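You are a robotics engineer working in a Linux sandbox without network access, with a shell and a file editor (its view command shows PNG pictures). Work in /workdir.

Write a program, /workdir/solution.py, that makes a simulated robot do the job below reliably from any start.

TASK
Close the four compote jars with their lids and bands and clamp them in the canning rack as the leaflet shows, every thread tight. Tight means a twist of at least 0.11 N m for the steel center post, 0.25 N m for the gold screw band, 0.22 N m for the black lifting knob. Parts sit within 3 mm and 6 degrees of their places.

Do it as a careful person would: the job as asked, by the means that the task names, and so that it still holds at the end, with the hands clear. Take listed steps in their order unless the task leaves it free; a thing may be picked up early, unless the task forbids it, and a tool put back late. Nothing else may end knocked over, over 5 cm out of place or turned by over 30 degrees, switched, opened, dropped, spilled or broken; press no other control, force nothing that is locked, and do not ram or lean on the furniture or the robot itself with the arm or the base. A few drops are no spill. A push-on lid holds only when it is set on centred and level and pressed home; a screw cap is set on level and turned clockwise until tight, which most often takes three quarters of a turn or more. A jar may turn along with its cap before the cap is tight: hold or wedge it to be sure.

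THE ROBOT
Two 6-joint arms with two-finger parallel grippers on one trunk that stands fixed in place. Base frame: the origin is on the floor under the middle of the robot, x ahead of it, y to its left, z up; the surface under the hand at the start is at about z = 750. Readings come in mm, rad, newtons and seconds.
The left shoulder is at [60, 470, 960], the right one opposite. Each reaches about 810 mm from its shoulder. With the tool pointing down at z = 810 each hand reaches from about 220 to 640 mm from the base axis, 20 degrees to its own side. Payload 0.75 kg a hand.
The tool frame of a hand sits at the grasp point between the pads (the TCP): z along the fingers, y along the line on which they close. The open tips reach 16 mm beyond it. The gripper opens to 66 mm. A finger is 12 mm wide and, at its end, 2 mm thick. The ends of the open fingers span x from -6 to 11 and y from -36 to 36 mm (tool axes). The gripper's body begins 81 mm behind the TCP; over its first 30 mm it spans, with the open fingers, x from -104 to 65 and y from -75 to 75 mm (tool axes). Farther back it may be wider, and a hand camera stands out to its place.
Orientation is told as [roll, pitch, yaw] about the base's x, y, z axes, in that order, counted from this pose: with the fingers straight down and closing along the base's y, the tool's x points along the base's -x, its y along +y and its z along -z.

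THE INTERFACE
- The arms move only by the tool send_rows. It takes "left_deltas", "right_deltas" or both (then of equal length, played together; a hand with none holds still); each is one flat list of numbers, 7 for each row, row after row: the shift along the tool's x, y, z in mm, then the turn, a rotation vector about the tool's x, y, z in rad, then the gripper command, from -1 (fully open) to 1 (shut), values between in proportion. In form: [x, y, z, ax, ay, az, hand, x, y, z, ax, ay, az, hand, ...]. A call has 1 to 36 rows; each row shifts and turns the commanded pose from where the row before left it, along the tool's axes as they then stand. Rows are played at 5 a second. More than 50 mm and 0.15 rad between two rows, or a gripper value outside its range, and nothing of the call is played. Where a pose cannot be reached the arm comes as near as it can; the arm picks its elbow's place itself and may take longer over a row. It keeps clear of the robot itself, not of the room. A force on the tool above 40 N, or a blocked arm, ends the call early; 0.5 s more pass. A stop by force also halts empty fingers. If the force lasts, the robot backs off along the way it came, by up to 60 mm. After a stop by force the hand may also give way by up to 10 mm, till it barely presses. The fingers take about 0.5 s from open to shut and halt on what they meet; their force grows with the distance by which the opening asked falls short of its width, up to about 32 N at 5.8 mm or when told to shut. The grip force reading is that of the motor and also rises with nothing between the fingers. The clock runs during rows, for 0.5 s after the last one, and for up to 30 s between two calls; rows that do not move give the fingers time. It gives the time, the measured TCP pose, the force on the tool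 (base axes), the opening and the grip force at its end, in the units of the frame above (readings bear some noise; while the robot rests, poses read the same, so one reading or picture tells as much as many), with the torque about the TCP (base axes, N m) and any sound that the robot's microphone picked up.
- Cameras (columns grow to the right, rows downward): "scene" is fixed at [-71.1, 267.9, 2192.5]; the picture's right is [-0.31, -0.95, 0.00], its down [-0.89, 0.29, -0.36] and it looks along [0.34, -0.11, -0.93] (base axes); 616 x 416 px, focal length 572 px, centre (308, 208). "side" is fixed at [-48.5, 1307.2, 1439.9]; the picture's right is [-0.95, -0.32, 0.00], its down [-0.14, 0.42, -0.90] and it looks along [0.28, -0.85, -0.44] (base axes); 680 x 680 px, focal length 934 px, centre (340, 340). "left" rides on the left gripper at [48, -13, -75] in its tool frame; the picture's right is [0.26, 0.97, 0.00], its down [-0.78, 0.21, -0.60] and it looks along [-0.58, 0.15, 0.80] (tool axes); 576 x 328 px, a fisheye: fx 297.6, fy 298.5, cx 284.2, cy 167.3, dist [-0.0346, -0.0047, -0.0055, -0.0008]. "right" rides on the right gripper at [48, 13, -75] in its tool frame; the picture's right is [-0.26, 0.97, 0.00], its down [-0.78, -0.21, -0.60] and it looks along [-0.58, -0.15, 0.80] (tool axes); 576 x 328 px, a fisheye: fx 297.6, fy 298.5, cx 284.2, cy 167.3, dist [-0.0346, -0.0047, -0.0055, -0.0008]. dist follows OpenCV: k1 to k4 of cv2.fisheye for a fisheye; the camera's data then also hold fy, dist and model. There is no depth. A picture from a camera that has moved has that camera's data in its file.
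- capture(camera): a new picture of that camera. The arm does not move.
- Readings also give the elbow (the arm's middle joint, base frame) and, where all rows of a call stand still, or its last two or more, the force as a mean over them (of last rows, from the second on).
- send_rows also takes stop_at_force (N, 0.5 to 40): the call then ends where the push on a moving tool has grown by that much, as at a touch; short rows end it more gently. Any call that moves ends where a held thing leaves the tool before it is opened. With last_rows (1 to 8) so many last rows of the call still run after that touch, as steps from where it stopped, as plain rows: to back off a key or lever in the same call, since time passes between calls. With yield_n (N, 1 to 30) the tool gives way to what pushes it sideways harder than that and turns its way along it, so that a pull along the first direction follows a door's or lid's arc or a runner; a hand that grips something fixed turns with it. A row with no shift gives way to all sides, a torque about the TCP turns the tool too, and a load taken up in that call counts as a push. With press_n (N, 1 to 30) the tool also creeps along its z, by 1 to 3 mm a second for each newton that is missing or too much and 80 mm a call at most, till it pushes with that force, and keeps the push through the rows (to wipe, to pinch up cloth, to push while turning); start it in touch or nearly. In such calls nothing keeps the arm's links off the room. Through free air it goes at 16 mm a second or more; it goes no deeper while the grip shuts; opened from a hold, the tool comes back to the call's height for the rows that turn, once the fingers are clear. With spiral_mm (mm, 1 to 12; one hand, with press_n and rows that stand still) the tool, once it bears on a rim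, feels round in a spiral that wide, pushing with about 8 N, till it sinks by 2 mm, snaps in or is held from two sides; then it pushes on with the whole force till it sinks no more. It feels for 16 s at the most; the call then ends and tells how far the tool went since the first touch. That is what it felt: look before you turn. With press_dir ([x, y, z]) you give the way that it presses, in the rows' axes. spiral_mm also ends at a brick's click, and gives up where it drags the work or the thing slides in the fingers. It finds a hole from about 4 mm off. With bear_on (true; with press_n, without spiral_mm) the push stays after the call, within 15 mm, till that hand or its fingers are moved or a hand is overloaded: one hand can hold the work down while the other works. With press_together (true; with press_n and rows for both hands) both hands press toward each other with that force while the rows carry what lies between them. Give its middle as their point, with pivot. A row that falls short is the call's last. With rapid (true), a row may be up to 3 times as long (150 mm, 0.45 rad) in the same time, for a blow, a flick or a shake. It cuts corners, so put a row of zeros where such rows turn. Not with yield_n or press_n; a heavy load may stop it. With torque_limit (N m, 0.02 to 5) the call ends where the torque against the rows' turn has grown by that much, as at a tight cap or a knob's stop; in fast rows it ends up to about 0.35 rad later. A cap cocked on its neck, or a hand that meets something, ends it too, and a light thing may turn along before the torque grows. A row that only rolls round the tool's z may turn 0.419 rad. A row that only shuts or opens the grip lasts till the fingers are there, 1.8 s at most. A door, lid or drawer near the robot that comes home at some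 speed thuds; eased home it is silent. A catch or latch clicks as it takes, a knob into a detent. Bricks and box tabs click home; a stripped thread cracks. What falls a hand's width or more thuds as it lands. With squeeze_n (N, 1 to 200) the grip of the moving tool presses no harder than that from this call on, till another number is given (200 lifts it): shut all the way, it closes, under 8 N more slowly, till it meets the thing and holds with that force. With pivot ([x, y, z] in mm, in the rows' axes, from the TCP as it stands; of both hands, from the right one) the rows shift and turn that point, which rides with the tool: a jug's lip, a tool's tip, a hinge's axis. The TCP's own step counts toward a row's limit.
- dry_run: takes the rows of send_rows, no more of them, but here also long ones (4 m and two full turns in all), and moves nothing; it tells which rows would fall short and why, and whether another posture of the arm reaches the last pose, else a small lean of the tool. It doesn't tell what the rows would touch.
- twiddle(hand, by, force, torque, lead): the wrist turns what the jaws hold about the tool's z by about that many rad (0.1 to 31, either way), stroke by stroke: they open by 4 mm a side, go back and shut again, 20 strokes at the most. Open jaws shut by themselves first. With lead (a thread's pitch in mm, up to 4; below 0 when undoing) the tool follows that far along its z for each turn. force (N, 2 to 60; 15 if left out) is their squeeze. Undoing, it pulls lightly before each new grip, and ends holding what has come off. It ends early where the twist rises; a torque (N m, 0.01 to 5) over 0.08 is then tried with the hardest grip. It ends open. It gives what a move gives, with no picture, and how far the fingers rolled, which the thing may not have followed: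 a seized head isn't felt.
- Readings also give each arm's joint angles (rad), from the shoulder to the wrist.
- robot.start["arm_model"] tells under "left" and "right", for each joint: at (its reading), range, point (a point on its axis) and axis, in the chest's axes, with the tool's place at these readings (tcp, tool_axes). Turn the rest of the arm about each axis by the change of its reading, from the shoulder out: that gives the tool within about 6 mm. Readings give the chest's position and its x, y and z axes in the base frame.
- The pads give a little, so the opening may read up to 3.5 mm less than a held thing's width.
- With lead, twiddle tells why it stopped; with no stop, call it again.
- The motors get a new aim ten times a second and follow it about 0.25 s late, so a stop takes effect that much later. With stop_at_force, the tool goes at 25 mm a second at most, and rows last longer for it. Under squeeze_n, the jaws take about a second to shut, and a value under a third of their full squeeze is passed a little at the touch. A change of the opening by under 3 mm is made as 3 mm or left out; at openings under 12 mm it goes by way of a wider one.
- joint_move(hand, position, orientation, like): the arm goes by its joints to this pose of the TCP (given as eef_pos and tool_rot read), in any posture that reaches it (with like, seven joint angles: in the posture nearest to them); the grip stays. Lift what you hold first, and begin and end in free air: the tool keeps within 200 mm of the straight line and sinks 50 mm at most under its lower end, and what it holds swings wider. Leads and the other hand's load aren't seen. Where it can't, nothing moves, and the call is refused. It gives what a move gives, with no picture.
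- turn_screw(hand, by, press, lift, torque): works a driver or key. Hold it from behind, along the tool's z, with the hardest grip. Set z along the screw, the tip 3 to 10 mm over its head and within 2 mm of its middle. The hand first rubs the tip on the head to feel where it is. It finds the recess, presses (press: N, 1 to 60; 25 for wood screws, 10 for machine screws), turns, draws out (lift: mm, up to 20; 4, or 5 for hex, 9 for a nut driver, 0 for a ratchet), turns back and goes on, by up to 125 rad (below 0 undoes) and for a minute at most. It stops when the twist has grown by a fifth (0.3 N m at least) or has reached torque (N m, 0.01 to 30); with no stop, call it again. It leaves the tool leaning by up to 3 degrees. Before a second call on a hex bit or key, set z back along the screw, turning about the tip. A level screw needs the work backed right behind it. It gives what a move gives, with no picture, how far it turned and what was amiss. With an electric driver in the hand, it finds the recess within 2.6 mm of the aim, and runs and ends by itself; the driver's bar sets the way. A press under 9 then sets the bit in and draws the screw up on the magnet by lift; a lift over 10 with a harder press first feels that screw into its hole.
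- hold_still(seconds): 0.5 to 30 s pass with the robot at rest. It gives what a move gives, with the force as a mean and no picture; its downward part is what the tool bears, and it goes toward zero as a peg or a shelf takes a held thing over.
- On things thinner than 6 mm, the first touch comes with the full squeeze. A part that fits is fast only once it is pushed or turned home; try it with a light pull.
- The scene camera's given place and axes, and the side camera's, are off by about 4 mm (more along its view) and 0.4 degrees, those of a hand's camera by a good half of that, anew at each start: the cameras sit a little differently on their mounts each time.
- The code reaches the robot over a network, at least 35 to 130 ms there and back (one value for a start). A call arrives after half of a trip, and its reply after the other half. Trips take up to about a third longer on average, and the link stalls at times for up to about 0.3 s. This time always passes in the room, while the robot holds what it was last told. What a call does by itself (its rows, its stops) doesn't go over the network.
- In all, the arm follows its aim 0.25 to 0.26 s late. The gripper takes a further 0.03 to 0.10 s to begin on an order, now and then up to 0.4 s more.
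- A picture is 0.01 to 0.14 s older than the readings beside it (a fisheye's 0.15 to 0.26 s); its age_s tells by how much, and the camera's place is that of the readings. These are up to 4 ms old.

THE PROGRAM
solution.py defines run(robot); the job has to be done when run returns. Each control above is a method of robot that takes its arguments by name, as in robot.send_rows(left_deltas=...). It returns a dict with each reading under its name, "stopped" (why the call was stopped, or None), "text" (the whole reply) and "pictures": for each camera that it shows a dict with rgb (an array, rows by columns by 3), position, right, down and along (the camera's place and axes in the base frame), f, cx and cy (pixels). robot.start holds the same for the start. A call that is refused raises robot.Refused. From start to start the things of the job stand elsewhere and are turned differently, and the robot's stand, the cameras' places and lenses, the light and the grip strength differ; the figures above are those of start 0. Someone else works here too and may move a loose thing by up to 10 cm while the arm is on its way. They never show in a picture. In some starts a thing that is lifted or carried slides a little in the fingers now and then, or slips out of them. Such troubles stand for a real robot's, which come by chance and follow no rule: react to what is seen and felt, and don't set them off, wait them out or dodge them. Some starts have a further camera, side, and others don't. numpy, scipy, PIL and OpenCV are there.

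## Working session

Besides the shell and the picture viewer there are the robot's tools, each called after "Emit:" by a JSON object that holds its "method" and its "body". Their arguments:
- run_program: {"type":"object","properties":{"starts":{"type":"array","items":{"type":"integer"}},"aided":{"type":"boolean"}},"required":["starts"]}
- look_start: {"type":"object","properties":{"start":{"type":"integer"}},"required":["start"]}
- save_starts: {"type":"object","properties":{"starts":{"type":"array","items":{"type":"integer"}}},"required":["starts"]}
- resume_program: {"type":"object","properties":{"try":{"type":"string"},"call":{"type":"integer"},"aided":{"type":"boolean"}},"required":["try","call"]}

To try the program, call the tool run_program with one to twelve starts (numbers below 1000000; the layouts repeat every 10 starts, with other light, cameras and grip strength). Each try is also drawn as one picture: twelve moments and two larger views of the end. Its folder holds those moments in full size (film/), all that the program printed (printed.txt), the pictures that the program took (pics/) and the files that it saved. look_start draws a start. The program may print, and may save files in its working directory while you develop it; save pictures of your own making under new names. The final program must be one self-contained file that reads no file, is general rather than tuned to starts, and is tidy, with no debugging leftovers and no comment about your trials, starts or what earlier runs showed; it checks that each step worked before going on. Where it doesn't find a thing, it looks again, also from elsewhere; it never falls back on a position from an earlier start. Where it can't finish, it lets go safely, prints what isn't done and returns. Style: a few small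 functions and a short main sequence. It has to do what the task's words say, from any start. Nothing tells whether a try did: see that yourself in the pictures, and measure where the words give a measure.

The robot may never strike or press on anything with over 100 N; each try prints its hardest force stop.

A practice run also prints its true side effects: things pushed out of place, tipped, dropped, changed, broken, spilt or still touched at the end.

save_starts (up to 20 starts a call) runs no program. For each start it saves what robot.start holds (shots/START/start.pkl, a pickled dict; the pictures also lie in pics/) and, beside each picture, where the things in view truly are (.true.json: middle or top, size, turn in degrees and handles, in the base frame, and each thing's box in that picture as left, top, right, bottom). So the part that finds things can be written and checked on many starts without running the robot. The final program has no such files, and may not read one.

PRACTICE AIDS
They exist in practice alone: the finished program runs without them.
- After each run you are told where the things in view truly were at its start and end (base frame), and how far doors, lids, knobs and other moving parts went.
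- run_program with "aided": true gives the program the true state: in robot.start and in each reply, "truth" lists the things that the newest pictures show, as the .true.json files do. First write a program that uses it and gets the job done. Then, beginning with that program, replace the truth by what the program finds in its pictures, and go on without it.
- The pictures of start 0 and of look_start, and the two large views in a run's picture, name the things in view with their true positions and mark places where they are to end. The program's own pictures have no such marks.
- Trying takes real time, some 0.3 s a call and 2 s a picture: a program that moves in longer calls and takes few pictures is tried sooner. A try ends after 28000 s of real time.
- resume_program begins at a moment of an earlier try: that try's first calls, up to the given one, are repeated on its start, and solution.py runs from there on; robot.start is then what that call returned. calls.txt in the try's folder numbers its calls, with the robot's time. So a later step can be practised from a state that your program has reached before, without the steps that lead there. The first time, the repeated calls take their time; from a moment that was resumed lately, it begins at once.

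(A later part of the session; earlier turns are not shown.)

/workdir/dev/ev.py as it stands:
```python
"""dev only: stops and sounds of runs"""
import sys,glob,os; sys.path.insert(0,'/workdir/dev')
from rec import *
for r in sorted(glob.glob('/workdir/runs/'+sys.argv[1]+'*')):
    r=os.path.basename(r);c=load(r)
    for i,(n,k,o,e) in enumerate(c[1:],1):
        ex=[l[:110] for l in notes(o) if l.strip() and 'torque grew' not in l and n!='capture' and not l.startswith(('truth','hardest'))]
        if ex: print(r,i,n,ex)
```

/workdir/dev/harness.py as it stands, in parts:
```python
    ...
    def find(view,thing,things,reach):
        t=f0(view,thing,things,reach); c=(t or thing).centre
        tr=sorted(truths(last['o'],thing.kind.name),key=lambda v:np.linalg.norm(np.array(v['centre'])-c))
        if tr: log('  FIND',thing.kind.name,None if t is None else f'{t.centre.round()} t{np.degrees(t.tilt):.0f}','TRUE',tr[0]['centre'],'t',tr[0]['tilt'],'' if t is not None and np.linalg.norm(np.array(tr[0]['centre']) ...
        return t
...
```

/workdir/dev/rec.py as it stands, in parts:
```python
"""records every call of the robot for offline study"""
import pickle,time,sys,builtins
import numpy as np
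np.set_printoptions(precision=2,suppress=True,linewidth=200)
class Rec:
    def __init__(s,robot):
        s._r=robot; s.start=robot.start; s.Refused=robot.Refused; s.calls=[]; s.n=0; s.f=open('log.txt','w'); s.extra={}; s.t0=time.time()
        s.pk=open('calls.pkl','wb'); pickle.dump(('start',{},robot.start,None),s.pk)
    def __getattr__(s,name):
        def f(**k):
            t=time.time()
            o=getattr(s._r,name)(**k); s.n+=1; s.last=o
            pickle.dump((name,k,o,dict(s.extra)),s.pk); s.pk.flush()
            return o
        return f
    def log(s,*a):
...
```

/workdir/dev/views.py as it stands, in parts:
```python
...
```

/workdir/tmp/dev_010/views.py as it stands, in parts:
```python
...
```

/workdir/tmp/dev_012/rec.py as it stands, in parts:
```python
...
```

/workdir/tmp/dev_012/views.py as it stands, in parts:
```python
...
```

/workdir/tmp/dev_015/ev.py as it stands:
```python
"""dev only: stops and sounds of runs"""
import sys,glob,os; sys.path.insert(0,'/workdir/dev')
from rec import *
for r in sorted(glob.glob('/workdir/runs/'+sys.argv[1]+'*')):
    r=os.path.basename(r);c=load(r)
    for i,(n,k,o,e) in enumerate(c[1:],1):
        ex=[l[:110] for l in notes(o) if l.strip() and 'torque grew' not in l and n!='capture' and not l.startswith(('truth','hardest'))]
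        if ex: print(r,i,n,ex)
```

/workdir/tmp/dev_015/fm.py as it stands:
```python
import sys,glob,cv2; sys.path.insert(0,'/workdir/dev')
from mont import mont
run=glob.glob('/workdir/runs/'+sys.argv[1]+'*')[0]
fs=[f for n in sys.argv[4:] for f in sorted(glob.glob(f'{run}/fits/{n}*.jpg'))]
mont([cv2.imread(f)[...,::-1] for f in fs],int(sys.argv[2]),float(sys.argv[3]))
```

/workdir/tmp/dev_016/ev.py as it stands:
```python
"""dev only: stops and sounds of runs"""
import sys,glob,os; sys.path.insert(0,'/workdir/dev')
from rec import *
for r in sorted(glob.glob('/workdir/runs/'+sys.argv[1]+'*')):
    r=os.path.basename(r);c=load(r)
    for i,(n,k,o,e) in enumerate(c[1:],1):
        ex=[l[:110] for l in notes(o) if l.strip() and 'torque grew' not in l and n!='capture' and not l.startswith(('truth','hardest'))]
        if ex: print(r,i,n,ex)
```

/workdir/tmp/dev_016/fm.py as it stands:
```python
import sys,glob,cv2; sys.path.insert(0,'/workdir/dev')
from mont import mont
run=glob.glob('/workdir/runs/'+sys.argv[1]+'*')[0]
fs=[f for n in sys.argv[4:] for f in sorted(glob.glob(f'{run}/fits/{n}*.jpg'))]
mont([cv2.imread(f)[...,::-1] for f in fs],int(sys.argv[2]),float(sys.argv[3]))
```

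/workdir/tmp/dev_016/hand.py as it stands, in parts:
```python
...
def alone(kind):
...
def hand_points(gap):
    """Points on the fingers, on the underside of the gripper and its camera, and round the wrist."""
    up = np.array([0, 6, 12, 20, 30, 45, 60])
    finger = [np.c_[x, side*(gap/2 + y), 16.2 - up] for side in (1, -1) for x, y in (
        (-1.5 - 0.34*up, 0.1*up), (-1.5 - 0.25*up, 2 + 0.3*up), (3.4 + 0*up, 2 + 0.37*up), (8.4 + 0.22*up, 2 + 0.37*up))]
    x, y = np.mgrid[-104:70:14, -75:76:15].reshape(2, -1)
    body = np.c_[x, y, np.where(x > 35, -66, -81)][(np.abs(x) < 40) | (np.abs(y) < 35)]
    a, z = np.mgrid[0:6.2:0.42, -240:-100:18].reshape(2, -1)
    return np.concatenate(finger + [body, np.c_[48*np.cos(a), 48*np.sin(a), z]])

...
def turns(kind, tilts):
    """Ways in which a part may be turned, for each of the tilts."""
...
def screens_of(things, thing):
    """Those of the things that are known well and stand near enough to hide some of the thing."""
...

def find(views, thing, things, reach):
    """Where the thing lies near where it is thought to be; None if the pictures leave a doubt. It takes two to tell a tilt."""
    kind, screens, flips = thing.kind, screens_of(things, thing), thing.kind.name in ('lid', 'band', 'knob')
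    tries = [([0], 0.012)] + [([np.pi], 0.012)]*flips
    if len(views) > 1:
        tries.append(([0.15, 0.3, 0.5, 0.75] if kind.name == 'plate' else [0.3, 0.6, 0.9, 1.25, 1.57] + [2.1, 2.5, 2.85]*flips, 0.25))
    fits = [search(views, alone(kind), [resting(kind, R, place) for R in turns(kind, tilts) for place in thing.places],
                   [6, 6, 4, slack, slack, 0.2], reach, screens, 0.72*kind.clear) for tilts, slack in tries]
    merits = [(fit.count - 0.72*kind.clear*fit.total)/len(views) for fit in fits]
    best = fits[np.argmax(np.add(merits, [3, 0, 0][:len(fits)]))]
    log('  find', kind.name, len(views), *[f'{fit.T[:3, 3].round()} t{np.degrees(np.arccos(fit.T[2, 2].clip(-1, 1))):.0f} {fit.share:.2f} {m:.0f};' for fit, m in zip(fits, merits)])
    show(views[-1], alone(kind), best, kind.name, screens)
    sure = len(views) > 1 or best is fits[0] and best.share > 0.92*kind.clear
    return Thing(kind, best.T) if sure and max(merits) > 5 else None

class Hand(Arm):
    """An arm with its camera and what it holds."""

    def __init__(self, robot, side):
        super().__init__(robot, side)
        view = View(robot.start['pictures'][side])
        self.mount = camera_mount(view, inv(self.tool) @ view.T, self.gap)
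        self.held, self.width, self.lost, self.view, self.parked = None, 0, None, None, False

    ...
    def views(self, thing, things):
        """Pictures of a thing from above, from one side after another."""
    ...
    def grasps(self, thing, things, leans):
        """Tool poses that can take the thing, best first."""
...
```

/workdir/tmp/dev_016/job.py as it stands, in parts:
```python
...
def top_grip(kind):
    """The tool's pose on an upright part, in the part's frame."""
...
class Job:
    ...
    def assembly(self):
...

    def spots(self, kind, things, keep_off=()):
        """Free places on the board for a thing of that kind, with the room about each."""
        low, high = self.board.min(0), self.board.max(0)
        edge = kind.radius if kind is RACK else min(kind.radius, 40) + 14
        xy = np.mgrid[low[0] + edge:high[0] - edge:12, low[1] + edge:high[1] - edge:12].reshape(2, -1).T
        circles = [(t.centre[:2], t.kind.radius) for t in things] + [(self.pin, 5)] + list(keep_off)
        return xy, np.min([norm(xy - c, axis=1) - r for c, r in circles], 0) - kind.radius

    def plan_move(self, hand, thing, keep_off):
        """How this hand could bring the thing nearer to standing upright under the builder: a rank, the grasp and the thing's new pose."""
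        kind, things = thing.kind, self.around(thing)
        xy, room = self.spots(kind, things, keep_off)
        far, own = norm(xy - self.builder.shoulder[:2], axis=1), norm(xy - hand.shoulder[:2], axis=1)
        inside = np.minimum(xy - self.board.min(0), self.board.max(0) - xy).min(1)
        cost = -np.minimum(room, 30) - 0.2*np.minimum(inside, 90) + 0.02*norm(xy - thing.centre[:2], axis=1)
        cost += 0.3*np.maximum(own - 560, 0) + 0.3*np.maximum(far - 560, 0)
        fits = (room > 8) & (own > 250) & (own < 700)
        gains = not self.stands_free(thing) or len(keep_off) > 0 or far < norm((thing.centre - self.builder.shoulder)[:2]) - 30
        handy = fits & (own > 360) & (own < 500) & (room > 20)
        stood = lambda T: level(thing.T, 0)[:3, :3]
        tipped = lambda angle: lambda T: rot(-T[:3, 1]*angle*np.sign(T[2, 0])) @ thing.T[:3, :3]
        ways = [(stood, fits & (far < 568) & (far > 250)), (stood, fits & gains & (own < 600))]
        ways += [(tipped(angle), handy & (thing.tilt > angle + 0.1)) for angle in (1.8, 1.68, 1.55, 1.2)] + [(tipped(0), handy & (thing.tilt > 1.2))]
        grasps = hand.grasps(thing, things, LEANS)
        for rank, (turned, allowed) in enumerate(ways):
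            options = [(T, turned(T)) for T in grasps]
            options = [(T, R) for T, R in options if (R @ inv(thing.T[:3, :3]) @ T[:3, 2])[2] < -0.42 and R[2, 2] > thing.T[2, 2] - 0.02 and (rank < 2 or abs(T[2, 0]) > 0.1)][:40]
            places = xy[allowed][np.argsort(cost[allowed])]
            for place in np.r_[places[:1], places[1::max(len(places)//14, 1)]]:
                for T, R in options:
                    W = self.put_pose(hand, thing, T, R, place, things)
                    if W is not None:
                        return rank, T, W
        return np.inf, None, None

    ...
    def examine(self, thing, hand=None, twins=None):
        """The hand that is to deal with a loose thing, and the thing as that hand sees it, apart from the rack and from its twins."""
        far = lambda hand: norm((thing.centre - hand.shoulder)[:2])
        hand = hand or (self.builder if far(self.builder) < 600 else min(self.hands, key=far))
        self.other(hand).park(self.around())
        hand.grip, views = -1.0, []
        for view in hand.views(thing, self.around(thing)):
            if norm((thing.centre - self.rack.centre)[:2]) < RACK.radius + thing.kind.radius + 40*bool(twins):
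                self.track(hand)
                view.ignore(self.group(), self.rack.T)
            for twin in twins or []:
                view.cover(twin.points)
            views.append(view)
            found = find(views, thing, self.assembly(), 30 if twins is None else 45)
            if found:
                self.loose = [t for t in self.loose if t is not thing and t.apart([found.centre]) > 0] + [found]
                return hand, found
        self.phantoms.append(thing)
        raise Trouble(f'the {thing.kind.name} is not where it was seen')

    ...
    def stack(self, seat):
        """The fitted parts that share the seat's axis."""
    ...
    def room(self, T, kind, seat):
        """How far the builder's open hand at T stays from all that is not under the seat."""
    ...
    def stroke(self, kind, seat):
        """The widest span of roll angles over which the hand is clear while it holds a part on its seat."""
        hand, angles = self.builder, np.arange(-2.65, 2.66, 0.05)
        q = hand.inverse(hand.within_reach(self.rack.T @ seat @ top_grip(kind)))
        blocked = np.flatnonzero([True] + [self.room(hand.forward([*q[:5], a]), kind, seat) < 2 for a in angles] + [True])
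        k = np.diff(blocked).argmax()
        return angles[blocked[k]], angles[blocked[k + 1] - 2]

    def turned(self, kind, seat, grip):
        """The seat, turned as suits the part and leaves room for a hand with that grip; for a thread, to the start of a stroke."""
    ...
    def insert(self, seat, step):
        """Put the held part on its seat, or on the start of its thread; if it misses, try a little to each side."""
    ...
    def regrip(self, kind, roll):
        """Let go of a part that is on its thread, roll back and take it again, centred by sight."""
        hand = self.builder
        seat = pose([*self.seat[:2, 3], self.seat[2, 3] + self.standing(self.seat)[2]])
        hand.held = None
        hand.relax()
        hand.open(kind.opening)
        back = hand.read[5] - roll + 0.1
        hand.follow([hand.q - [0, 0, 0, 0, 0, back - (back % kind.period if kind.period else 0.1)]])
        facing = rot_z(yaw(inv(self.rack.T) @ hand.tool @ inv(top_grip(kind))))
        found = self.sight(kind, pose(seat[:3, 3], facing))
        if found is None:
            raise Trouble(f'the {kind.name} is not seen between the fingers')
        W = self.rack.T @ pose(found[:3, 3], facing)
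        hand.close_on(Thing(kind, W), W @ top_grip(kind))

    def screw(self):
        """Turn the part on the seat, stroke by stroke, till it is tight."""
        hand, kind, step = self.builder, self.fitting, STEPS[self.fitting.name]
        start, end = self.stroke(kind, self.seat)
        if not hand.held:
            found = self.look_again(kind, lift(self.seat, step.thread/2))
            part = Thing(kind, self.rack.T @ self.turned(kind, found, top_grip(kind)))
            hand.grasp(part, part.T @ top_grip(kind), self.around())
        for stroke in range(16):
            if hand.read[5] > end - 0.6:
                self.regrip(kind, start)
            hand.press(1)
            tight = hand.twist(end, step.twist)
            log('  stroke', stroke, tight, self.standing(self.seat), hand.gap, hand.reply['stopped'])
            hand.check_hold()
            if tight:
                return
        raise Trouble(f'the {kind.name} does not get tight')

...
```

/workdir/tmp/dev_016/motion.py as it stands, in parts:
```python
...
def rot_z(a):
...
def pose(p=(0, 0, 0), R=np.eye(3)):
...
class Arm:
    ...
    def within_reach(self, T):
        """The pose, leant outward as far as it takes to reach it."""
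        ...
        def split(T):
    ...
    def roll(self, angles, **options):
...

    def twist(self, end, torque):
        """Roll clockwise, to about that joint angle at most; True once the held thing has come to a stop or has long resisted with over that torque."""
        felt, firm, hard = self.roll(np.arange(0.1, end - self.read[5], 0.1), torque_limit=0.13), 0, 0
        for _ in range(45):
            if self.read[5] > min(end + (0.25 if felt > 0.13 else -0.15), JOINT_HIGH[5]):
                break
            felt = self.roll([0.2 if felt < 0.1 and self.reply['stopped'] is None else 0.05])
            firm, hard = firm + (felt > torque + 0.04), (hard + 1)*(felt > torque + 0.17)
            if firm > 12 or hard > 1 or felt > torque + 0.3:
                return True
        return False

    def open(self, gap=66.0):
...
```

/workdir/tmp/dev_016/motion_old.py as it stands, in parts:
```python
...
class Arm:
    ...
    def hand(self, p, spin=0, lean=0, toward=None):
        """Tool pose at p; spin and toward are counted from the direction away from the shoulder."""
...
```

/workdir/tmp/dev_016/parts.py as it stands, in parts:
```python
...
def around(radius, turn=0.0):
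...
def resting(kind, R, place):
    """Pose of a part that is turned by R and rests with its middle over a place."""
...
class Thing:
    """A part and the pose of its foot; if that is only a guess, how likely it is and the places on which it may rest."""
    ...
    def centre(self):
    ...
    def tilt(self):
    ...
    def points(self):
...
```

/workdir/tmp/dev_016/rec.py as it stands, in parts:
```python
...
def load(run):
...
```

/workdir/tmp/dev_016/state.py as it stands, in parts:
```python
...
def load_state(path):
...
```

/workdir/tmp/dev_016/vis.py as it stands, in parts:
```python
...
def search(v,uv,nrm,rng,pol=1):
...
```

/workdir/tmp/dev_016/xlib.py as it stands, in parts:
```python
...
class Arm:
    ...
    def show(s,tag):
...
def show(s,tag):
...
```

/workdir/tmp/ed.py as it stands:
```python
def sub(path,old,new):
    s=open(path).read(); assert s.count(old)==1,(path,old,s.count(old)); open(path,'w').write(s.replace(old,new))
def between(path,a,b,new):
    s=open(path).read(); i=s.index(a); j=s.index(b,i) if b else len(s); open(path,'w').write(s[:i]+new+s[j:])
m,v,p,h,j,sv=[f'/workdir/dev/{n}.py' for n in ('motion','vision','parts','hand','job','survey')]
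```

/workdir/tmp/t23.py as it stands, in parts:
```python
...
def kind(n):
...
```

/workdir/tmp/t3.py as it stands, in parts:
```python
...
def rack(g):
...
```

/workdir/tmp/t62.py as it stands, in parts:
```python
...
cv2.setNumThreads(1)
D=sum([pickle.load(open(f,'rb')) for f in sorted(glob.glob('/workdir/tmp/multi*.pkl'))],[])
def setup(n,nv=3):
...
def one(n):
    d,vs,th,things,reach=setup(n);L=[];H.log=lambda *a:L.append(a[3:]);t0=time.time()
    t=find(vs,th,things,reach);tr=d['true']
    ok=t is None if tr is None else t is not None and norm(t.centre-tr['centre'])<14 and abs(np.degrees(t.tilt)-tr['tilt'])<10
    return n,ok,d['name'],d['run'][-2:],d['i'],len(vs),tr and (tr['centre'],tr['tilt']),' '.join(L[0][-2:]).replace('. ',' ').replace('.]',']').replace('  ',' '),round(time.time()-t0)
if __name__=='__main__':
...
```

```bash
cd /workdir; cat > tmp/e9.py <<'E'
import sys; sys.path.insert(0,'/workdir/tmp')
from ed import *
between(h,"    kind, screens, flips = thing.kind","    fits = [search",'''    kind, screens, flips = thing.kind, screens_of(things, thing), thing.kind.name in ('lid', 'band', 'knob', 'jar')
    tries = [([0], 0.012)] + [([np.pi], 0.012)]*flips
    if len(views) > 1:
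        tries += [([0.2, 0.45, 0.7], 0.2), ([1, 1.3, 1.6, 1.9], 0.25)][:1 + (kind.name != 'plate')] + [([2.2, 2.55, 2.85], 0.25)]*flips
''')
sub(h,"best = fits[np.argmax(np.add(merits, [3, 0, 0][:len(fits)]))]","best = fits[np.argmax([merits[0] + 3] + merits[1:])]")
E
python3 tmp/e9.py; sed -i "s/' '.join(L\[0\]\[-2:\])/' '.join(sorted(L[0],key=lambda s:-float(s.split()[-1][:-1]))[:2])/" tmp/t62.py;  time OMP_NUM_THREADS=1 python3 tmp/t62.py all
```

```text
0 True post 60 60 2 None [406 149 755] t35 0.38 -2; [400 88 753] t42 0.29 -15; 8
1 True post 60 66 2 None [ 510 -127 754] t34 0.37 -2; [ 528 -121 757] t47 0.29 -9; 8
2 True post 60 77 2 None [ 522 -122 745] t38 0.39 -1; [ 512 -127 748] t34 0.38 -1; 8
3 True jar 60 354 3 None [573 183 839] t164 0.46 1; [614 167 786] t98 0.42 -1; 23
4 True lid 60 577 3 None [206 553 780] t51 0.22 -11; [184 572 796] t110 0.25 -11; 9
5 True lid 63 958 3 None [272 753 790] t89 0.41 -6; [251 742 756] t52 0.23 -9; 9
6 True lid 63 1408 3 None [254 725 775] t89 0.47 -3; [231 751 791] t52 0.29 -10; 8
7 True lid 63 1512 3 None [230 727 782] t27 0.34 -4; [235 731 791] t128 0.34 -7; 8
8 True post 71 53 2 ([450.0, 181.0, 788.0], 107) [418 154 804] t107 0.88 51; [466 187 778] t59 0.42 3; 8
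9 True post 71 71 2 ([445.0, 289.0, 771.0], 90) [426 244 777] t91 0.85 63; [455 296 764] t49 0.33 -10; 8
10 True jar 71 293 2 ([417.0, 133.0, 802.0], 114) [442 153 814] t114 0.76 44; [441 153 814] t114 0.76 44; 37
11 True jar 71 326 3 ([361.0, 233.0, 793.0], 180) [367 232 824] t180 0.70 33; [367 232 824] t180 0.69 33; 22
12 True jar 71 359 2 ([360.0, 231.0, 793.0], 180) [366 229 825] t180 0.71 36; [366 229 825] t180 0.71 36; 15
13 True lid 71 760 3 ([259.0, 117.0, 764.0], 29) [268 114 757] t28 0.80 20; [268 114 757] t28 0.80 20; 8
14 True lid 71 909 2 ([443.0, -62.0, 778.0], 44) [447 -67 774] t44 0.98 36; [ 429 -102 769] t0 0.41 -8; 6
15 True post 72 98 2 ([405.0, -171.0, 790.0], 72) [ 446 -169 779] t71 0.87 41; [ 447 -170 779] t73 0.88 41; 8
16 True jar 72 255 2 ([484.0, -106.0, 803.0], 64) [ 456 -122 788] t65 0.68 36; [ 456 -122 788] t65 0.67 35; 12
17 True jar 72 283 2 ([475.0, -115.0, 807.0], 28) [ 463 -105 779] t28 0.68 40; [ 463 -105 779] t29 0.68 40; 36
18 True lid 72 615 3 ([533.0, -167.0, 834.0], 24) [ 532 -170 828] t23 0.85 17; [ 532 -170 828] t23 0.85 16; 18
19 True lid 72 627 3 None [ 255 -373 756] t45 0.29 -13; [ 261 -359 774] t0 0.19 -20; 9
20 True lid 72 654 3 None [ 258 -384 758] t30 0.22 -16; [ 261 -357 775] t0 0.19 -20; 9
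21 True lid 72 672 2 ([335.0, -253.0, 769.0], 0) [ 331 -255 761] t0 0.80 20; [ 331 -255 761] t0 0.80 20; 7
22 True lid 72 732 2 ([469.0, -222.0, 836.0], 180) [ 465 -224 843] t180 0.82 24; [ 465 -224 843] t180 0.79 21; 12
23 True lid 72 1206 3 ([553.0, -239.0, 775.0], 23) [ 547 -239 769] t23 0.90 26; [ 553 -245 786] t154 0.54 -3; 17
24 True post 74 72 2 ([378.0, -80.0, 810.0], 0) [376 -77 762] t0 0.48 12; [375 -77 760] t0 0.48 11; 8
25 True post 74 103 2 ([449.0, -143.0, 832.0], 19) [ 462 -139 785] t19 0.70 36; [ 466 -148 813] t120 0.31 -7; 7
26 True jar 74 405 2 ([385.0, -10.0, 793.0], 0) [381 -7 762] t0 0.56 25; [381 -7 812] t180 0.63 25; 15
27 True lid 74 566 2 ([308.0, -195.0, 764.0], 32) [ 310 -192 758] t29 0.63 6; [ 310 -192 759] t37 0.59 2; 6
28 True lid 74 593 2 ([381.0, -71.0, 777.0], 157) [380 -66 785] t156 0.77 30; [376 -73 768] t23 0.77 15; 10
29 True lid 74 626 3 ([306.0, -27.0, 764.0], 27) [305 -24 758] t26 0.73 14; [305 -24 758] t26 0.73 14; 7
30 True band 74 693 2 ([513.0, -256.0, 788.0], 139) [ 506 -251 791] t137 0.66 12; [ 506 -251 791] t137 0.63 7; 11
31 True band 74 810 2 ([458.0, -113.0, 837.0], 42) [ 454 -103 827] t41 0.77 17; [ 454 -103 827] t41 0.75 16; 17
32 True band 74 923 2 ([533.0, -232.0, 786.0], 36) [ 533 -233 777] t35 0.79 30; [ 533 -233 777] t35 0.78 29; 13
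33 True band 74 1021 2 ([446.0, -151.0, 837.0], 15) [ 441 -148 827] t15 0.83 16; [ 443 -147 827] t180 0.33 -11; 18
34 True band 74 1047 3 ([444.0, -269.0, 828.0], 0) [ 443 -265 818] t0 0.85 36; [ 443 -265 818] t0 0.83 33; 19
35 True lid 74 1097 3 None [455 221 756] t39 0.30 -11; [440 247 778] t123 0.19 -15; 9
36 True lid 74 1105 3 None [ 425 -146 773] t0 0.00 0; [ 425 -148 798] t180 0.00 0; 20
37 True lid 74 1112 3 None [567 258 757] t33 0.22 -26; [492 266 775] t0 0.03 -28; 9
38 True lid 74 1268 3 ([399.0, -180.0, 781.0], 58) [ 403 -174 779] t55 0.79 16; [ 404 -174 776] t47 0.53 -2; 11
39 True post 75 71 2 ([392.0, 229.0, 810.0], 0) [385 227 761] t0 0.51 16; [385 227 761] t0 0.49 14; 8
40 True jar 75 261 2 ([596.0, 82.0, 787.0], 90) [568 58 786] t89 0.59 26; [569 63 796] t115 0.32 -17; 10
41 True jar 75 347 2 ([367.0, 253.0, 787.0], 90) [391 243 787] t90 0.68 43; [340 256 791] t97 0.42 -1; 16
42 True lid 75 435 3 ([259.0, 171.0, 765.0], 34) [257 170 758] t32 0.74 15; [257 170 758] t32 0.73 14; 8
43 True lid 75 487 3 ([258.0, 57.0, 764.0], 31) [255 57 758] t29 0.70 12; [255 57 758] t29 0.69 11; 8
44 True lid 75 516 3 ([444.0, -40.0, 775.0], 26) [438 -40 770] t26 0.89 27; [438 -40 770] t26 0.90 27; 8
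45 True band 75 672 2 ([259.0, -100.0, 770.0], 22) [ 255 -103 760] t21 0.91 48; [ 247 -102 779] t159 0.60 1; 6
46 True plate 75 1122 2 ([545.0, 208.0, 815.0], 38) [537 203 808] t38 0.68 29; [510 212 750] t0 0.15 -40; 7
ok 47 of 47 mean time 12.0
real	4m44.497s
user	9m15.024s
sys	0m0.859s
```

```bash
cd /workdir; cat > tmp/e10.py <<'E'
import sys; sys.path.insert(0,'/workdir/tmp')
from ed import *
between(h,"def find(views","class Hand",'''def find(views, thing, things, reach):
    """Where the thing lies near where it is thought to be; None if the pictures leave a doubt. It takes two to tell a tilt."""
    kind, screens, par = thing.kind, screens_of(things, thing), 0.72*thing.kind.clear
    ways = [([0], 0.012), ([0.2, 0.45, 0.7], 0.2), ([1, 1.3, 1.6, 1.9], 0.25), ([2.2, 2.55, 2.85], 0.25), ([np.pi], 0.012)]
    best, most = None, 5 if len(views) < 3 else 3
    for tilts, slack in ways[:{'plate': 2, 'post': 3, 'collar': 3}.get(kind.name, 5) if len(views) > 1 else 1]:
        guesses = [resting(kind, R, place) for R in turns(kind, tilts) for place in thing.places]
        fit = search(views, alone(kind), guesses, [6, 6, 4, slack, slack, 0.2], reach, screens, par)
        merit, clear = (fit.count - par*fit.total)/len(views), fit.share > 0.92*kind.clear
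        log('  find', kind.name, len(views), f'{fit.T[:3, 3].round()} t{np.degrees(np.arccos(fit.T[2, 2].clip(-1, 1))):.0f} {fit.share:.2f} {merit:.0f};')
        if merit > most and (clear or len(views) > 1):
            best, most = Thing(kind, fit.T), merit if tilts[0] else 1.3*merit + 3
            show(views[-1], alone(kind), fit, kind.name, screens)
            if clear and not tilts[0]:
                break
    return best

''')
sub(j,"            if found:\n","            if found and (len(views) > 1 or twins is None and self.inside(found.centre[:2]) > found.radius):\n")
sub(j,"        inside = np.minimum(xy - self.board.min(0), self.board.max(0) - xy).min(1)\n","")
sub(j,"0.2*np.minimum(inside, 90)","0.2*np.minimum(self.inside(xy), 90)")
sub(j,"    def spots(self","""    def inside(self, xy):
        \"\"\"How far inside the board's edge that is.\"\"\"
        return np.minimum(xy - self.board.min(0), self.board.max(0) - xy).min(-1)

    def spots(self""")
E
python3 tmp/e10.py; awk '{n=substr($1,2)+0} n>=672&&n<=830' runs/016_start72/log.txt | grep -v 'settled\|travel\|FIND\|survey' | sed 's/  */ /g' | cut -c1-140 | head -50
```

```text
[672] find lid 1 [ 337. -255. 751.] t0 0.71 5; [ 333. -255. 776.] t180 0.74 10;
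[674] find lid 2 [ 332. -254. 758.] t0 0.69 5; [ 331. -255. 779.] t180 0.64 5; [ 331. -256. 780.] t169 0.73 8;
[674] === fit lid t=2099
[679] find lid 1 [ 347. -491. 763.] t0 0.82 21; [ 347. -491. 781.] t180 0.57 2;
[681] again [-0.51 -0.35 -0.25] 0.79 64
[686] gripped True 42.60 [-0.06 -0.47 21.7] [0.40 0.60 1.60]
[688] held [-0.84 -0.06 0.43 0.17 0.03 0.00] 0.89 55 at [0.78 -0.09 21.2] gap 42.60
[688] rack [0.37 0.08 -0.21 -0.22 -0.04 -0.07] 0.69 212 at [471.8 -169.8 761.8] [-0.16 -0.09 4.97]
[700] lined up 0 False [-0.53 2.61 14.3 0.11 -0.75 0.68]
[701] slid? 0.29 0.76 [1.64 -0.23 2.34 -2.76 -14.7 0.74]
[701] held [1.64 -0.23 2.34 -2.76 -14.7 0.74] 0.76 37 at [-0.84 -0.31 18.9] gap 42.60
[701] print the lid has slid in the fingers: trying again
[701] !!! the lid has slid in the fingers
[703] held [0.24 -0.03 -0.30 0.77 -1.33 0.00] 0.91 41 at [-1.15 -0.36 19.1] gap 42.60
[705] set down [2.83 2.04 -0.19] [-2.60 -4.60 4.00] axis [-0.00 -0.01 1.00]
[711] GAVE UP a step failed again and again
[711] === fit lid t=2189
[715] find lid 1 [ 331. -254. 762.] t0 0.79 19; [ 331. -254. 781.] t180 0.54 -4;
[717] again [-0.05 -0.64 0.13] 0.77 62
[721] gripped True 42.60 [-0.02 0.38 21.5] [-0.60 -0.50 2.30]
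[722] DROP lid 13 19 [475.0 -183.3 903.0]
[724] print the lid has slipped out: trying again
[724] !!! the lid has slipped out
[730] lost lid [476.4 -182.5 910.4] [ 470. -221. 813.]0.81 [ 476. -183. 813.]0.00 [ 426. -223. 813.]0.40 [ 316. -252. 769.]0.23 [ 514. -220.
[732] rack [-0.63 0.80 0.28 0.29 0.03 -0.23] 0.57 401 at [471.1 -169.0 762.1] [0.13 -0.05 4.74]
[732] find lid 1 [ 473. -221. 806.] t0 0.62 1; [ 465. -224. 843.] t180 0.86 19;
[734] rack [-0.09 -0.24 -0.46 0.01 0.23 0.19] 0.55 502 at [471.1 -169.3 761.6] [0.13 0.18 4.93]
[734] find lid 2 [ 466. -227. 826.] t0 0.65 4; [ 465. -224. 843.] t180 0.79 21; [ 465. -224. 843.] t180 0.81 23;
[734] move aside lid right 3 [465.1 -224.4 836.2] to [497.2 -387.5 783.5] tilt 179.69 new 83.79 tool [-0.57 0.21 -0.79]
[736] again [0.89 0.46 0.99] 0.88 133
[746] gripped True 42.60 [6.77 -0.46 7.47] [2.50 1.00 0.00]
[748] held [-0.31 0.47 -0.27 -0.29 -0.24 0.00] 0.95 105 at [7.38 -0.07 7.60] gap 42.60
[750] set down [2.02 -0.02 0.98] [-2.40 -1.10 7.50] axis [-0.19 0.98 0.10]
[755] find lid 1 [ 501. -405. 762.] t0 0.80 19; [ 501. -405. 781.] t180 0.59 5;
[755] === fit lid t=2296
[759] find lid 1 [ 472. -308. 762.] t0 0.86 25; [ 472. -308. 781.] t180 0.60 6;
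[761] again [-0.51 -0.47 -0.52] 0.78 63
[767] gripped True 42.90 [0.39 0.68 21.1] [0.00 -0.50 2.50]
[769] held [0.19 -0.09 0.89 -0.42 -0.09 0.00] 0.84 52 at [0.24 -0.11 20.2] gap 42.90
[769] rack [1.01 -0.56 0.33 -0.34 -0.11 -0.24] 0.69 189 at [472.1 -169.7 761.9] [-0.21 0.05 4.69]
[781] lined up 0 False [0.70 2.79 15.5 0.26 -0.62 0.06]
[782] slid? 0.59 0.80 [3.06 0.31 -1.30 0.37 -14.1 5.56]
[782] held [3.06 0.31 -1.30 0.37 -14.1 5.56] 0.80 44 at [-2.80 -0.62 21.4] gap 42.90
[782] print the lid has slid in the fingers: trying again
[782] !!! the lid has slid in the fingers
[784] held [-0.28 0.05 0.56 0.29 -0.39 -0.00] 0.85 47 at [-2.41 -0.50 21.0] gap 42.90
[786] set down [-0.39 -0.18 -0.27] [-2.60 -1.40 7.70] axis [-0.01 -0.00 1.00]
[794] lost lid [447.8 -308.7 769.0] [ 445. -307. 769.]0.79 [ 448. -309. 769.]0.00 [ 474. -301. 813.]0.18 [ 389. -193. 813.]0.14 [ 520. -166.
[796] rack [0.45 0.78 1.23 0.24 0.04 -0.45] 0.64 152 at [472.5 -168.9 763.2] [0.03 0.09 4.23]
[796] find lid 1 [ 447. -309. 762.] t0 0.80 20; [ 447. -309. 781.] t180 0.56 -0;
```

```bash
cd /workdir; python3 - <<'E'
import sys; sys.path.insert(0,'/workdir/tmp')
from ed import *
sub(j,"            if found and (len(views) > 1 or twins is None and self.inside(found.centre[:2]) > found.radius):\n","            sure = found and (len(views) > 1 or twins is None and self.inside(found.centre[:2]) > found.radius)\n            if sure and all(norm(found.centre - twin.centre) > 13 for twin in twins or []):\n")
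E
awk '{n=substr($1,2)+0} n>=950&&n<=1050' runs/016_start74/log.txt | grep -v 'settled\|FIND\|survey\|roll' | sed 's/  */ /g' | cut -c1-130 | head -50; python3 dev/ev.py 016_start74 | cut -c1-200 | tail -12
```

```text
[950] travel right [461.3 -297.0 842.3] top 842.30 err [2.92 1.53 4.90] None
[951] find band 1 [ 464. -296. 763.] t0 0.82 35; [ 464. -296. 783.] t180 0.56 -5;
[952] travel right [398.1 -147.7 881.7] top 881.74 err [-3.14 -1.83 1.31] None
[953] rack [1.10 -0.46 0.45 -0.17 -0.31 -0.22] 0.59 491 at [452.4 -146.2 762.0] [0.09 -0.15 1.17]
[953] sighted lid [-0.01 0.01 0.68 -0.12 0.16 0.00] 0.57 46
[953] === fit band t=2707
[954] travel right [140.0 -710.0 1020.0] top 1020.00 err [0.81 5.83 4.63] None
[956] travel right [460.7 -297.3 842.3] top 1024.63 err [3.09 4.16 0.22] None
[957] find band 1 [ 464. -296. 763.] t0 0.84 38; [ 464. -296. 783.] t180 0.61 3;
[958] travel right [464.8 -296.0 813.2] top 842.52 err [6.07 -2.97 3.96] None
[959] again [0.45 0.23 0.03] 0.87 127
[972] gripped True 52.80 [0.61 0.49 21.9] [-0.80 0.10 0.00]
[973] travel right [398.8 -147.1 878.5] top 927.10 err [-0.94 0.92 -0.75] None
[974] held [0.85 0.22 -0.26 -0.57 -0.46 -0.11] 0.69 87 at [-0.23 -0.24 22.2] gap 52.80
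[974] rack [0.24 0.53 0.29 0.18 -0.18 0.06] 0.66 302 at [452.6 -145.7 762.3] [0.27 -0.33 1.24]
[975] lined up 0 True [0.37 0.28 23.8 -0.02 -0.53 -0.41]
[976] held [0.03 -0.05 0.00 0.23 -0.15 -0.18] 0.77 97 at [-0.24 -0.30 22.2] gap 52.80
[976] rack [-0.26 -0.15 -0.50 -0.01 -0.01 -0.02] 0.66 315 at [452.4 -145.9 761.8] [0.26 -0.35 1.22]
[978] lined up 0 True [0.20 -0.14 20.5 0.22 -0.58 -0.57]
[979] enter [-0.92 0.03 14.0 0.22 -0.21 -0.59] [-2.10 -1.80 0.70]
[980] down [1.31 0.38 9.60 0.26 -0.56 -0.21] [-2.00 -0.30 2.70]
[981] down [1.50 0.51 8.80 0.10 -0.60 -0.15] [-2.10 -1.60 4.70]
[982] press [0.41 0.42 6.64 -0.01 -0.51 0.35] [0.40 1.70 6.80]
[983] press [0.25 0.34 6.26 -0.08 -0.61 0.47] [0.50 2.40 9.30]
[1000] stroke 0 False [-0.90 -0.17 4.74 -0.41 0.98 -145.2] 52.80 None
[1003] held back [-8.78 2.05 2.10 0.01 -0.02 -0.07]
[1004] rack [10.6 6.41 0.57 -0.30 0.50 -5.16] 0.34 167 at [462.8 -139.2 762.5] [-0.03 0.17 -3.97]
[1004] sighted band [0.75 -0.23 -0.70 -0.02 0.02 -0.38] 0.15 22
[1004] print the band is not seen between the fingers: trying again
[1004] !!! the band is not seen between the fingers
[1009] travel right [398.1 -147.6 886.0] top 894.50 err [-1.23 0.99 -1.22] None
[1010] rack [28.9 8.10 -0.63 -0.23 0.28 13.1] 0.46 355 at [481.1 -137.1 761.4] [-0.02 -0.10 14.4]
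[1010] sighted band [1.13 0.50 0.19 -0.03 0.02 0.32] 0.13 18
[1011] travel right [429.1 -150.5 885.8] top 920.83 err [-1.31 -2.39 -3.27] None
[1012] rack [-0.45 0.13 -0.09 0.30 -0.21 0.20] 0.50 311 at [480.6 -137.1 761.3] [0.31 -0.27 14.6]
[1012] sighted band [-0.65 -5.76 -0.01 0.03 -0.05 0.03] 0.20 29
[1013] travel right [428.4 -151.4 885.5] top 920.90 err [1.69 0.98 1.13] None
[1014] rack [0.40 0.01 0.60 -0.28 -0.00 0.07] 0.47 251 at [481.0 -137.0 761.9] [0.03 -0.31 14.7]
[1014] sighted band [0.86 -0.00 -0.22 0.06 0.09 -0.06] 0.18 26
[1014] print the band is not on its seat: trying again
[1014] !!! the band is not on its seat
[1018] travel right [140.0 -710.0 1020.0] top 1020.00 err [1.11 0.74 5.17] None
[1019] lost band [428.9 -150.7 831.0] [ 420. -150. 816.]0.95 [ 429. -151. 816.]0.00 [ 457. -185. 816.]0.82 [ 490. -146. 816.]0.72 
[1020] travel right [420.2 -149.8 886.3] top 1025.17 err [0.10 0.34 -1.36] None
[1021] rack [0.63 -0.29 -0.64 -0.05 0.14 -0.07] 0.44 460 at [481.7 -137.1 761.3] [-0.04 -0.17 14.6]
[1021] find band 1 [ 429. -152. 784.] t0 0.00 0; [ 429. -152. 804.] t180 0.00 0;
[1022] travel right [432.5 -162.9 921.3] top 921.34 err [2.01 -2.15 -6.75] None
[1023] rack [-0.83 0.04 0.40 0.23 -0.08 0.03] 0.45 380 at [480.9 -137.3 761.7] [0.20 -0.23 14.6]
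[1023] find band 2 [ 447. -142. 804.] t0 0.29 -11; [ 443. -147. 827.] t180 0.30 -15; [ 441. -148. 827.] t15 0.82 18;
[1023] move aside band right 0 [443.5 -147.3 836.6] to [437.3 -273.0 762.0] tilt 15.15 new 0.00 tool [0.00 0.00 -1.00]
016_start74 1039 send_rows ['stopped in row 3 (right hand): the force on the tool passed its limit at 51 N (the readings are from after the']
016_start74 1041 send_rows ['stopped in row 3 (right hand): the force on the tool passed its limit at 50 N (the readings are from after the']
```

```bash
cd /workdir; awk '{n=substr($1,2)+0} n>=983&&n<=1003' runs/016_start74/log.txt | grep 'roll' | sed 's/  */ /g' | cut -c1-100 | awk 'NR%2==1'; python3 - <<'E'
import sys; sys.path.insert(0,'/workdir/dev')
from rec import *
c=load('016_start74')
for i in (976,1004,1010,1019):
    print(i,[(t['name'][:5],[int(x) for x in t['centre']],t['tilt']) for t in c[i][2].get('truth') or [] if np.hypot(t['centre'][0]-420,t['centre'][1]+150)<75])
for i in range(998,1004): o=c[i][2];print(i,c[i][0],len(c[i][1].get('right_deltas',[]))//7,o['right_eef_pos'],o['right_joint angles'][-1],o['right_finger_gap'],o['right_force'],o['right_moment'])
E
python3 dev/fm.py 016_start74 3 0.4 0953_s 0976_r 1004_r
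```

```text
[985] roll -0.52 -0.26 p [398.1 -148.1 846.8] stopped in row 3 (right hand): the torque grew by the 
[988] roll -0.28 0.04 p [398.0 -148.2 846.6] None
[990] roll 0.12 0.00 p [398.1 -148.2 846.2] None
[992] roll 0.52 0.01 p [398.0 -148.1 846.1] None
[994] roll 0.92 0.05 p [398.0 -148.2 845.8] None
[996] roll 1.32 0.05 p [398.2 -148.3 845.6] None
[998] roll 1.72 0.03 p [398.3 -148.5 845.4] None
[1000] roll 1.97 0.04 p [398.1 -148.0 845.1] None
976 [('apple', [454, -98, 798], 0), ('glass', [401, -151, 830], 0), ('blueb', [401, -152, 798], 0), ('glass', [453, -97, 830], 0), ('apple', [455, -204, 798], 0), ('steel', [454, -151, 830], 0), ('gold ', [401, -151, 852], 1), ('gold ', [454, -98, 829], 0)]
1004 [('glass', [447, -148, 834], 17), ('blueb', [438, -152, 804], 17), ('steel', [483, -142, 830], 0), ('gold ', [447, -148, 837], 17)]
1010 [('glass', [446, -152, 834], 15), ('blueb', [437, -153, 803], 15), ('steel', [483, -142, 830], 0), ('gold ', [446, -151, 837], 15)]
1019 [('glass', [446, -152, 834], 15), ('blueb', [437, -153, 803], 15), ('steel', [483, -142, 830], 0), ('gold ', [446, -151, 837], 15)]
998 send_rows 1 [400.8, -152.3, 844.9] 1.717 52.8 [2.0, 0.4, 1.6] [0.1, -0.2, 0.03]
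999 send_rows 1 [399.4, -149.5, 845.3] 1.876 52.8 [2.5, 2.5, 6.8] [-0.24, -0.45, 0.38]
1000 send_rows 1 [400.6, -151.9, 844.7] 1.974 52.8 [2.6, 1.1, 4.5] [0.0, -0.02, 0.04]
1001 send_rows 1 [400.6, -151.8, 844.6] 1.977 52.8 [2.8, 2.8, 3.1] [-0.1, 0.21, 0.01]
1002 send_rows 2 [395.7, -151.5, 844.6] 2.012 64.2 [-5.8, -2.9, 5.1] [0.21, -0.59, -0.33]
1003 send_rows 10 [399.2, -160.7, 848.3] -0.435 65.0 [-11.5, -10.7, 10.3] [-0.06, -0.41, -0.55]
```

View /workdir/tmp/a.png

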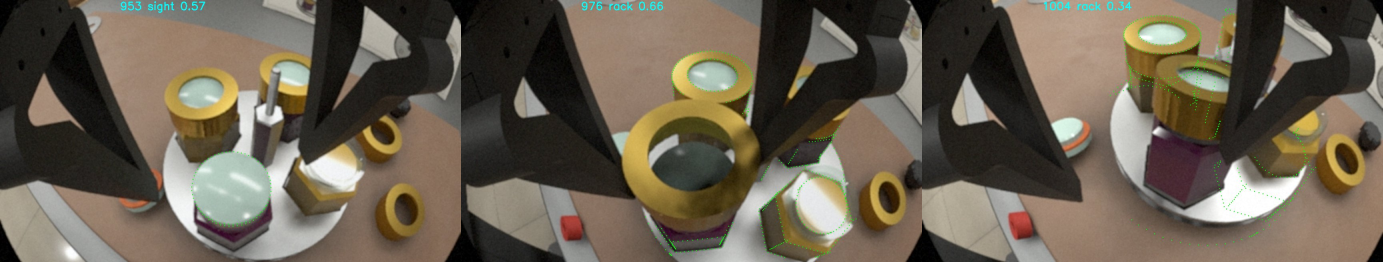

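```bash
cd /workdir; grep -h calibrated runs/016_start74/log.txt | tail -1 | cut -c1-110; cat > tmp/e11.py <<'E'
import sys; sys.path.insert(0,'/workdir/tmp')
from ed import *
between(h,"    up = np.array([0, 6, 12","    x, y = np.mgrid[-104",'''    up = np.array([0, 6, 12, 18, 24, 30, 37, 42, 47, 52, 60])
    front, back = np.interp(up, [0, 37, 52], [8.4, 17, 23]), np.interp(up, [0, 37, 52], [2, 16, 25])
    finger = [np.c_[x, side*(gap/2 + y), 16.2 - up] for side in (1, -1) for x, y in (
        (-1.5 - 0.34*up, 0.1*up), (-1.5 - 0.25*up, 0.85*back), (1 - 0.1*up, back), (0.55*front, back), (front, back))]
''')
between(m,"    def twist(self","            felt = self.roll([0.2",'''    def twist(self, end, torque):
        """Roll clockwise, to that joint angle at most; True once the held thing has come to a stop or has long resisted with over that torque."""
        felt, firm, hard = self.roll(np.arange(0.1, end - 0.1 - self.q[5], 0.1), torque_limit=0.13), 0, 0
        for _ in range(45):
            if self.q[5] > end - (0.03 if felt > 0.13 else 0.3):
                break
''')
sub(j,"angles = self.builder, np.arange(-2.65, 2.66, 0.05)","angles = self.builder, np.arange(-2.65, 2.76, 0.05)")
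sub(j,"kind, seat) < 2 for a in angles]","kind, seat) < 3 for a in angles]")
sub(j,"back = hand.read[5] - roll + 0.1","back = hand.q[5] - roll + 0.1")
sub(j,"if hand.read[5] > end - 0.6:","if hand.q[5] > end - 0.6:")
E
python3 tmp/e11.py; cat > tmp/t63.py <<'E'
import sys; sys.path.insert(0,'/workdir/dev')
from views import *
import glob
for f in ['016_start74/state/08*band*','016_start75/state/*band*','016_start71/state/*band*','013_start48/state/*jar*','013_start47/state/*[bkplc][anoli][noadl]*']:
  for g in sorted(glob.glob('/workdir/runs/'+f))[-3:]:
    job=state.load_state(g);kind=KINDS[g[:-4].split('_')[-1]];th=Thing(kind,np.eye(4))
    seats=job.seats(th,None) if kind.name!='jar' else [pose([*xy,5],rot_z(k*np.pi/2)) for k,xy in enumerate(around(POCKET)) if not job.stack(pose([*xy,5]))]
    for s in seats[:2]:
        S=job.turned(kind,s,top_grip(kind));print(g[14:],np.round(job.stroke(kind,s),2),round(job.room(job.builder.within_reach(job.rack.T@S@top_grip(kind)),kind,s),1))
E
OMP_NUM_THREADS=1 python3 tmp/t63.py
```

```text
[69] calibrated [0.32 0.11 0.06 0.82 2.48 3.68 0.22 0.06 -0.19 0.90 0.05 3.62] [514.0 -15.3 0.01 461.2 -139.1 
016_start74/state/0895_band.pkl [-0.45  1.9 ] 6.3
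016_start74/state/0895_band.pkl [-2.15  0.2 ] 5.7
016_start75/state/0668_band.pkl [-1.65  0.4 ] 7.8
016_start75/state/0668_band.pkl [-0.2   2.15] 6.3
016_start75/state/0773_band.pkl [-0.2   2.15] 6.3
016_start75/state/0773_band.pkl [-1.95  0.45] 6.3
016_start75/state/0906_band.pkl [-1.95  0.4 ] 6.3
016_start75/state/0906_band.pkl [-0.2  1.9] 6.3
016_start71/state/0963_band.pkl [-1.7  0.4] 6.3
016_start71/state/0963_band.pkl [-0.25  2.1 ] 6.2
016_start71/state/1086_band.pkl [-0.25  2.1 ] 6.3
016_start71/state/1086_band.pkl [-1.95  0.4 ] 6.3
016_start71/state/1209_band.pkl [-2.15  0.2 ] 6.3
016_start71/state/1209_band.pkl [-0.4   1.65] 6.3
013_start48/state/0135_jar.pkl [0.15 1.6 ] 14.8
013_start48/state/0135_jar.pkl [-1.6   0.35] 14.8
013_start48/state/0229_jar.pkl [0.45 1.6 ] 3.6
013_start48/state/0229_jar.pkl [-2.65 -1.7 ] 3.2
013_start48/state/0355_jar.pkl [-2.65 -1.7 ] 3.2
013_start47/state/0799_plate.pkl [-2.65  2.75] 8.5
013_start47/state/0855_collar.pkl [-2.65  2.75] 21.0
013_start47/state/0891_knob.pkl [-2.65  2.75] 39.5
```

```bash
cd /workdir; cat > tmp/t64.py <<'E'
import sys; sys.path.insert(0,'/workdir/dev');sys.path.insert(0,'/workdir/tmp')
from t62 import *
import pickle
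out={}
for n in map(int,sys.argv[1:]):
    d,vs,th,things,reach=setup(n)
    cache=f'/workdir/tmp/found{n}.pkl'
    if not os.path.exists(cache): pickle.dump(find(vs,th,things,reach).T,open(cache,'wb'))
    t=Thing(th.kind,pickle.load(open(cache,'rb')))
    f=[g for g in sorted(glob.glob(f'/workdir/runs/{d["run"]}/state/*')) if int(os.path.basename(g)[:4])<=d['i']][-1];job=state.load_state(f)
    print(n,t.kind.name,t.centre.round(),np.degrees(t.tilt).round(),'axis',t.T[:3,2].round(2),'rack',job.rack.centre.round(),'low',t.points[:,2].min().round())
    for h in job.hands:
        t0=time.time();g=h.grasps(t,job.around(),LEANS);r=job.plan_move(h,t,());print('  ',h.side,len(g),r[0],r[1] is not None and r[1][:3,2].round(2),r[2] is not None and np.degrees(np.arccos(r[2][2,2].clip(-1,1))).round(),round(time.time()-t0,1))
E
OMP_NUM_THREADS=1 python3 tmp/t64.py 28 11 10 22 18 27 13 43 45
```

```text
28 lid [378. -68. 778.] 156.0 axis [-0.19 -0.35 -0.92] rack [ 452. -147.  776.] low 763.0
   left 0 inf False False 0.4
   right 0 inf False False 0.5
11 jar [367. 232. 793.] 180.0 axis [-0.  0. -1.] rack [470. 131. 774.] low 762.0
   left 71 2 [-0.36 -0.61 -0.71] 77.0 0.3
   right 0 inf False False 0.1
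10 jar [422. 132. 802.] 114.0 axis [-0.63 -0.66 -0.41] rack [470. 131. 774.] low 769.0
   left 41 0 [ 0.7   0.41 -0.59] 0.0 0.5
   right 10 0 [ 0.7   0.41 -0.59] 0.0 0.2
22 lid [ 465. -224.  836.] 180.0 axis [-0.   -0.01 -1.  ] rack [ 472. -170.  775.] low 829.0
   left 0 inf False False 0.2
   right 245 3 [ 0.77 -0.18 -0.61] 84.0 2.5
18 lid [ 530. -169.  834.] 23.0 axis [-0.33  0.2   0.92] rack [ 471. -170.  775.] low 823.0
   left 0 inf False False 0.2
   right 145 0 [ 0.  0. -1.] 0.0 1.0
27 lid [ 307. -192.  764.] 29.0 axis [-0.49  0.    0.87] rack [ 452. -147.  776.] low 751.0
   left 2 0 [ 0.02 -0.62 -0.78] 0.0 0.3
   right 76 0 [ 0.  0. -1.] 0.0 1.1
13 lid [265. 114. 764.] 28.0 axis [-0.47 -0.    0.88] rack [471. 129. 775.] low 751.0
   left 71 0 [ 0.  0. -1.] 0.0 1.0
   right 23 0 [-0.01  0.26 -0.96] 0.0 0.6
43 lid [252.  57. 764.] 29.0 axis [-0.48 -0.    0.88] rack [455. 132. 776.] low 751.0
   left 54 0 [ 0.  0. -1.] 0.0 1.1
   right 29 0 [ 0.  0. -1.] 0.0 0.9
45 band [ 251. -103.  770.] 21.0 axis [-0.37  0.01  0.93] rack [456. 131. 775.] low 751.0
   left 15 0 [ 0.02 -0.09 -1.  ] 0.0 0.7
   right 62 0 [ 0.  0. -1.] 0.0 1.0
```

```bash
cd /workdir; cat > tmp/t65.py <<'E'
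import sys; sys.path.insert(0,'/workdir/dev');sys.path.insert(0,'/workdir/tmp')
from t62 import *
d=D[28];t=Thing(KINDS['lid'],pickle.load(open('/workdir/tmp/found28.pkl','rb')))
f=[g for g in sorted(glob.glob(f'/workdir/runs/{d["run"]}/state/*')) if int(os.path.basename(g)[:4])<=d['i']][-1];job=state.load_state(f)
print([(x.kind.name,x.centre.round().tolist(),round(float(x.score),2)) for x in job.around() if norm(x.centre-t.centre)<130])
for h in job.hands:
    print(len(h.grasps(t,[],LEANS)),len(h.grasps(t,job.assembly(),LEANS)),[ (x.kind.name,len(h.grasps(t,[x],LEANS))) for x in job.around() if norm(x.centre-t.centre)<110])
E
OMP_NUM_THREADS=1 python3 tmp/t65.py; grep '^\[58[0-9]\]\|^\[59[0-5]\]' runs/016_start74/log.txt | grep 'survey\|lost' | cut -c1-400;  grep '^\[56[0-9]\]' runs/016_start74/log.txt | grep 'survey' | cut -c1-400
```

```text
[('rack', [452.0, -147.0, 776.0], 1.0), ('post', [452.0, -147.0, 830.0], 1.0), ('jar', [451.0, -94.0, 798.0], 1.0), ('jar', [399.0, -147.0, 798.0], 1.0), ('lid', [451.0, -93.0, 830.0], 1.0), ('lid', [299.0, -21.0, 769.0], 0.45), ('collar', [303.0, -101.0, 768.0], 0.56)]
46 0 [('rack', 0), ('jar', 21), ('jar', 46), ('lid', 28), ('lid', 46), ('collar', 46)]
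71 0 [('rack', 0), ('jar', 29), ('jar', 47), ('lid', 35), ('lid', 71), ('collar', 71)]
[591] lost lid [345.7 -109.5 861.9] [370. -70. 813.]0.68 [ 346. -110.  813.]0.00 [ 299. -190.  769.]0.36 [ 191. -351.  769.]0.29 [ 177. -395.  769.]0.06 [377. -67. 769.]0.32
[564] survey plate(544,345)0.61 band(541,-253)0.70 band(447,-271)0.70 band(543,-385)0.69 band(451,-351)0.68 lid(299,-21)0.46 lid(301,-190)0.41 collar(303,-99)0.56 knob(606,-281)0.43
```

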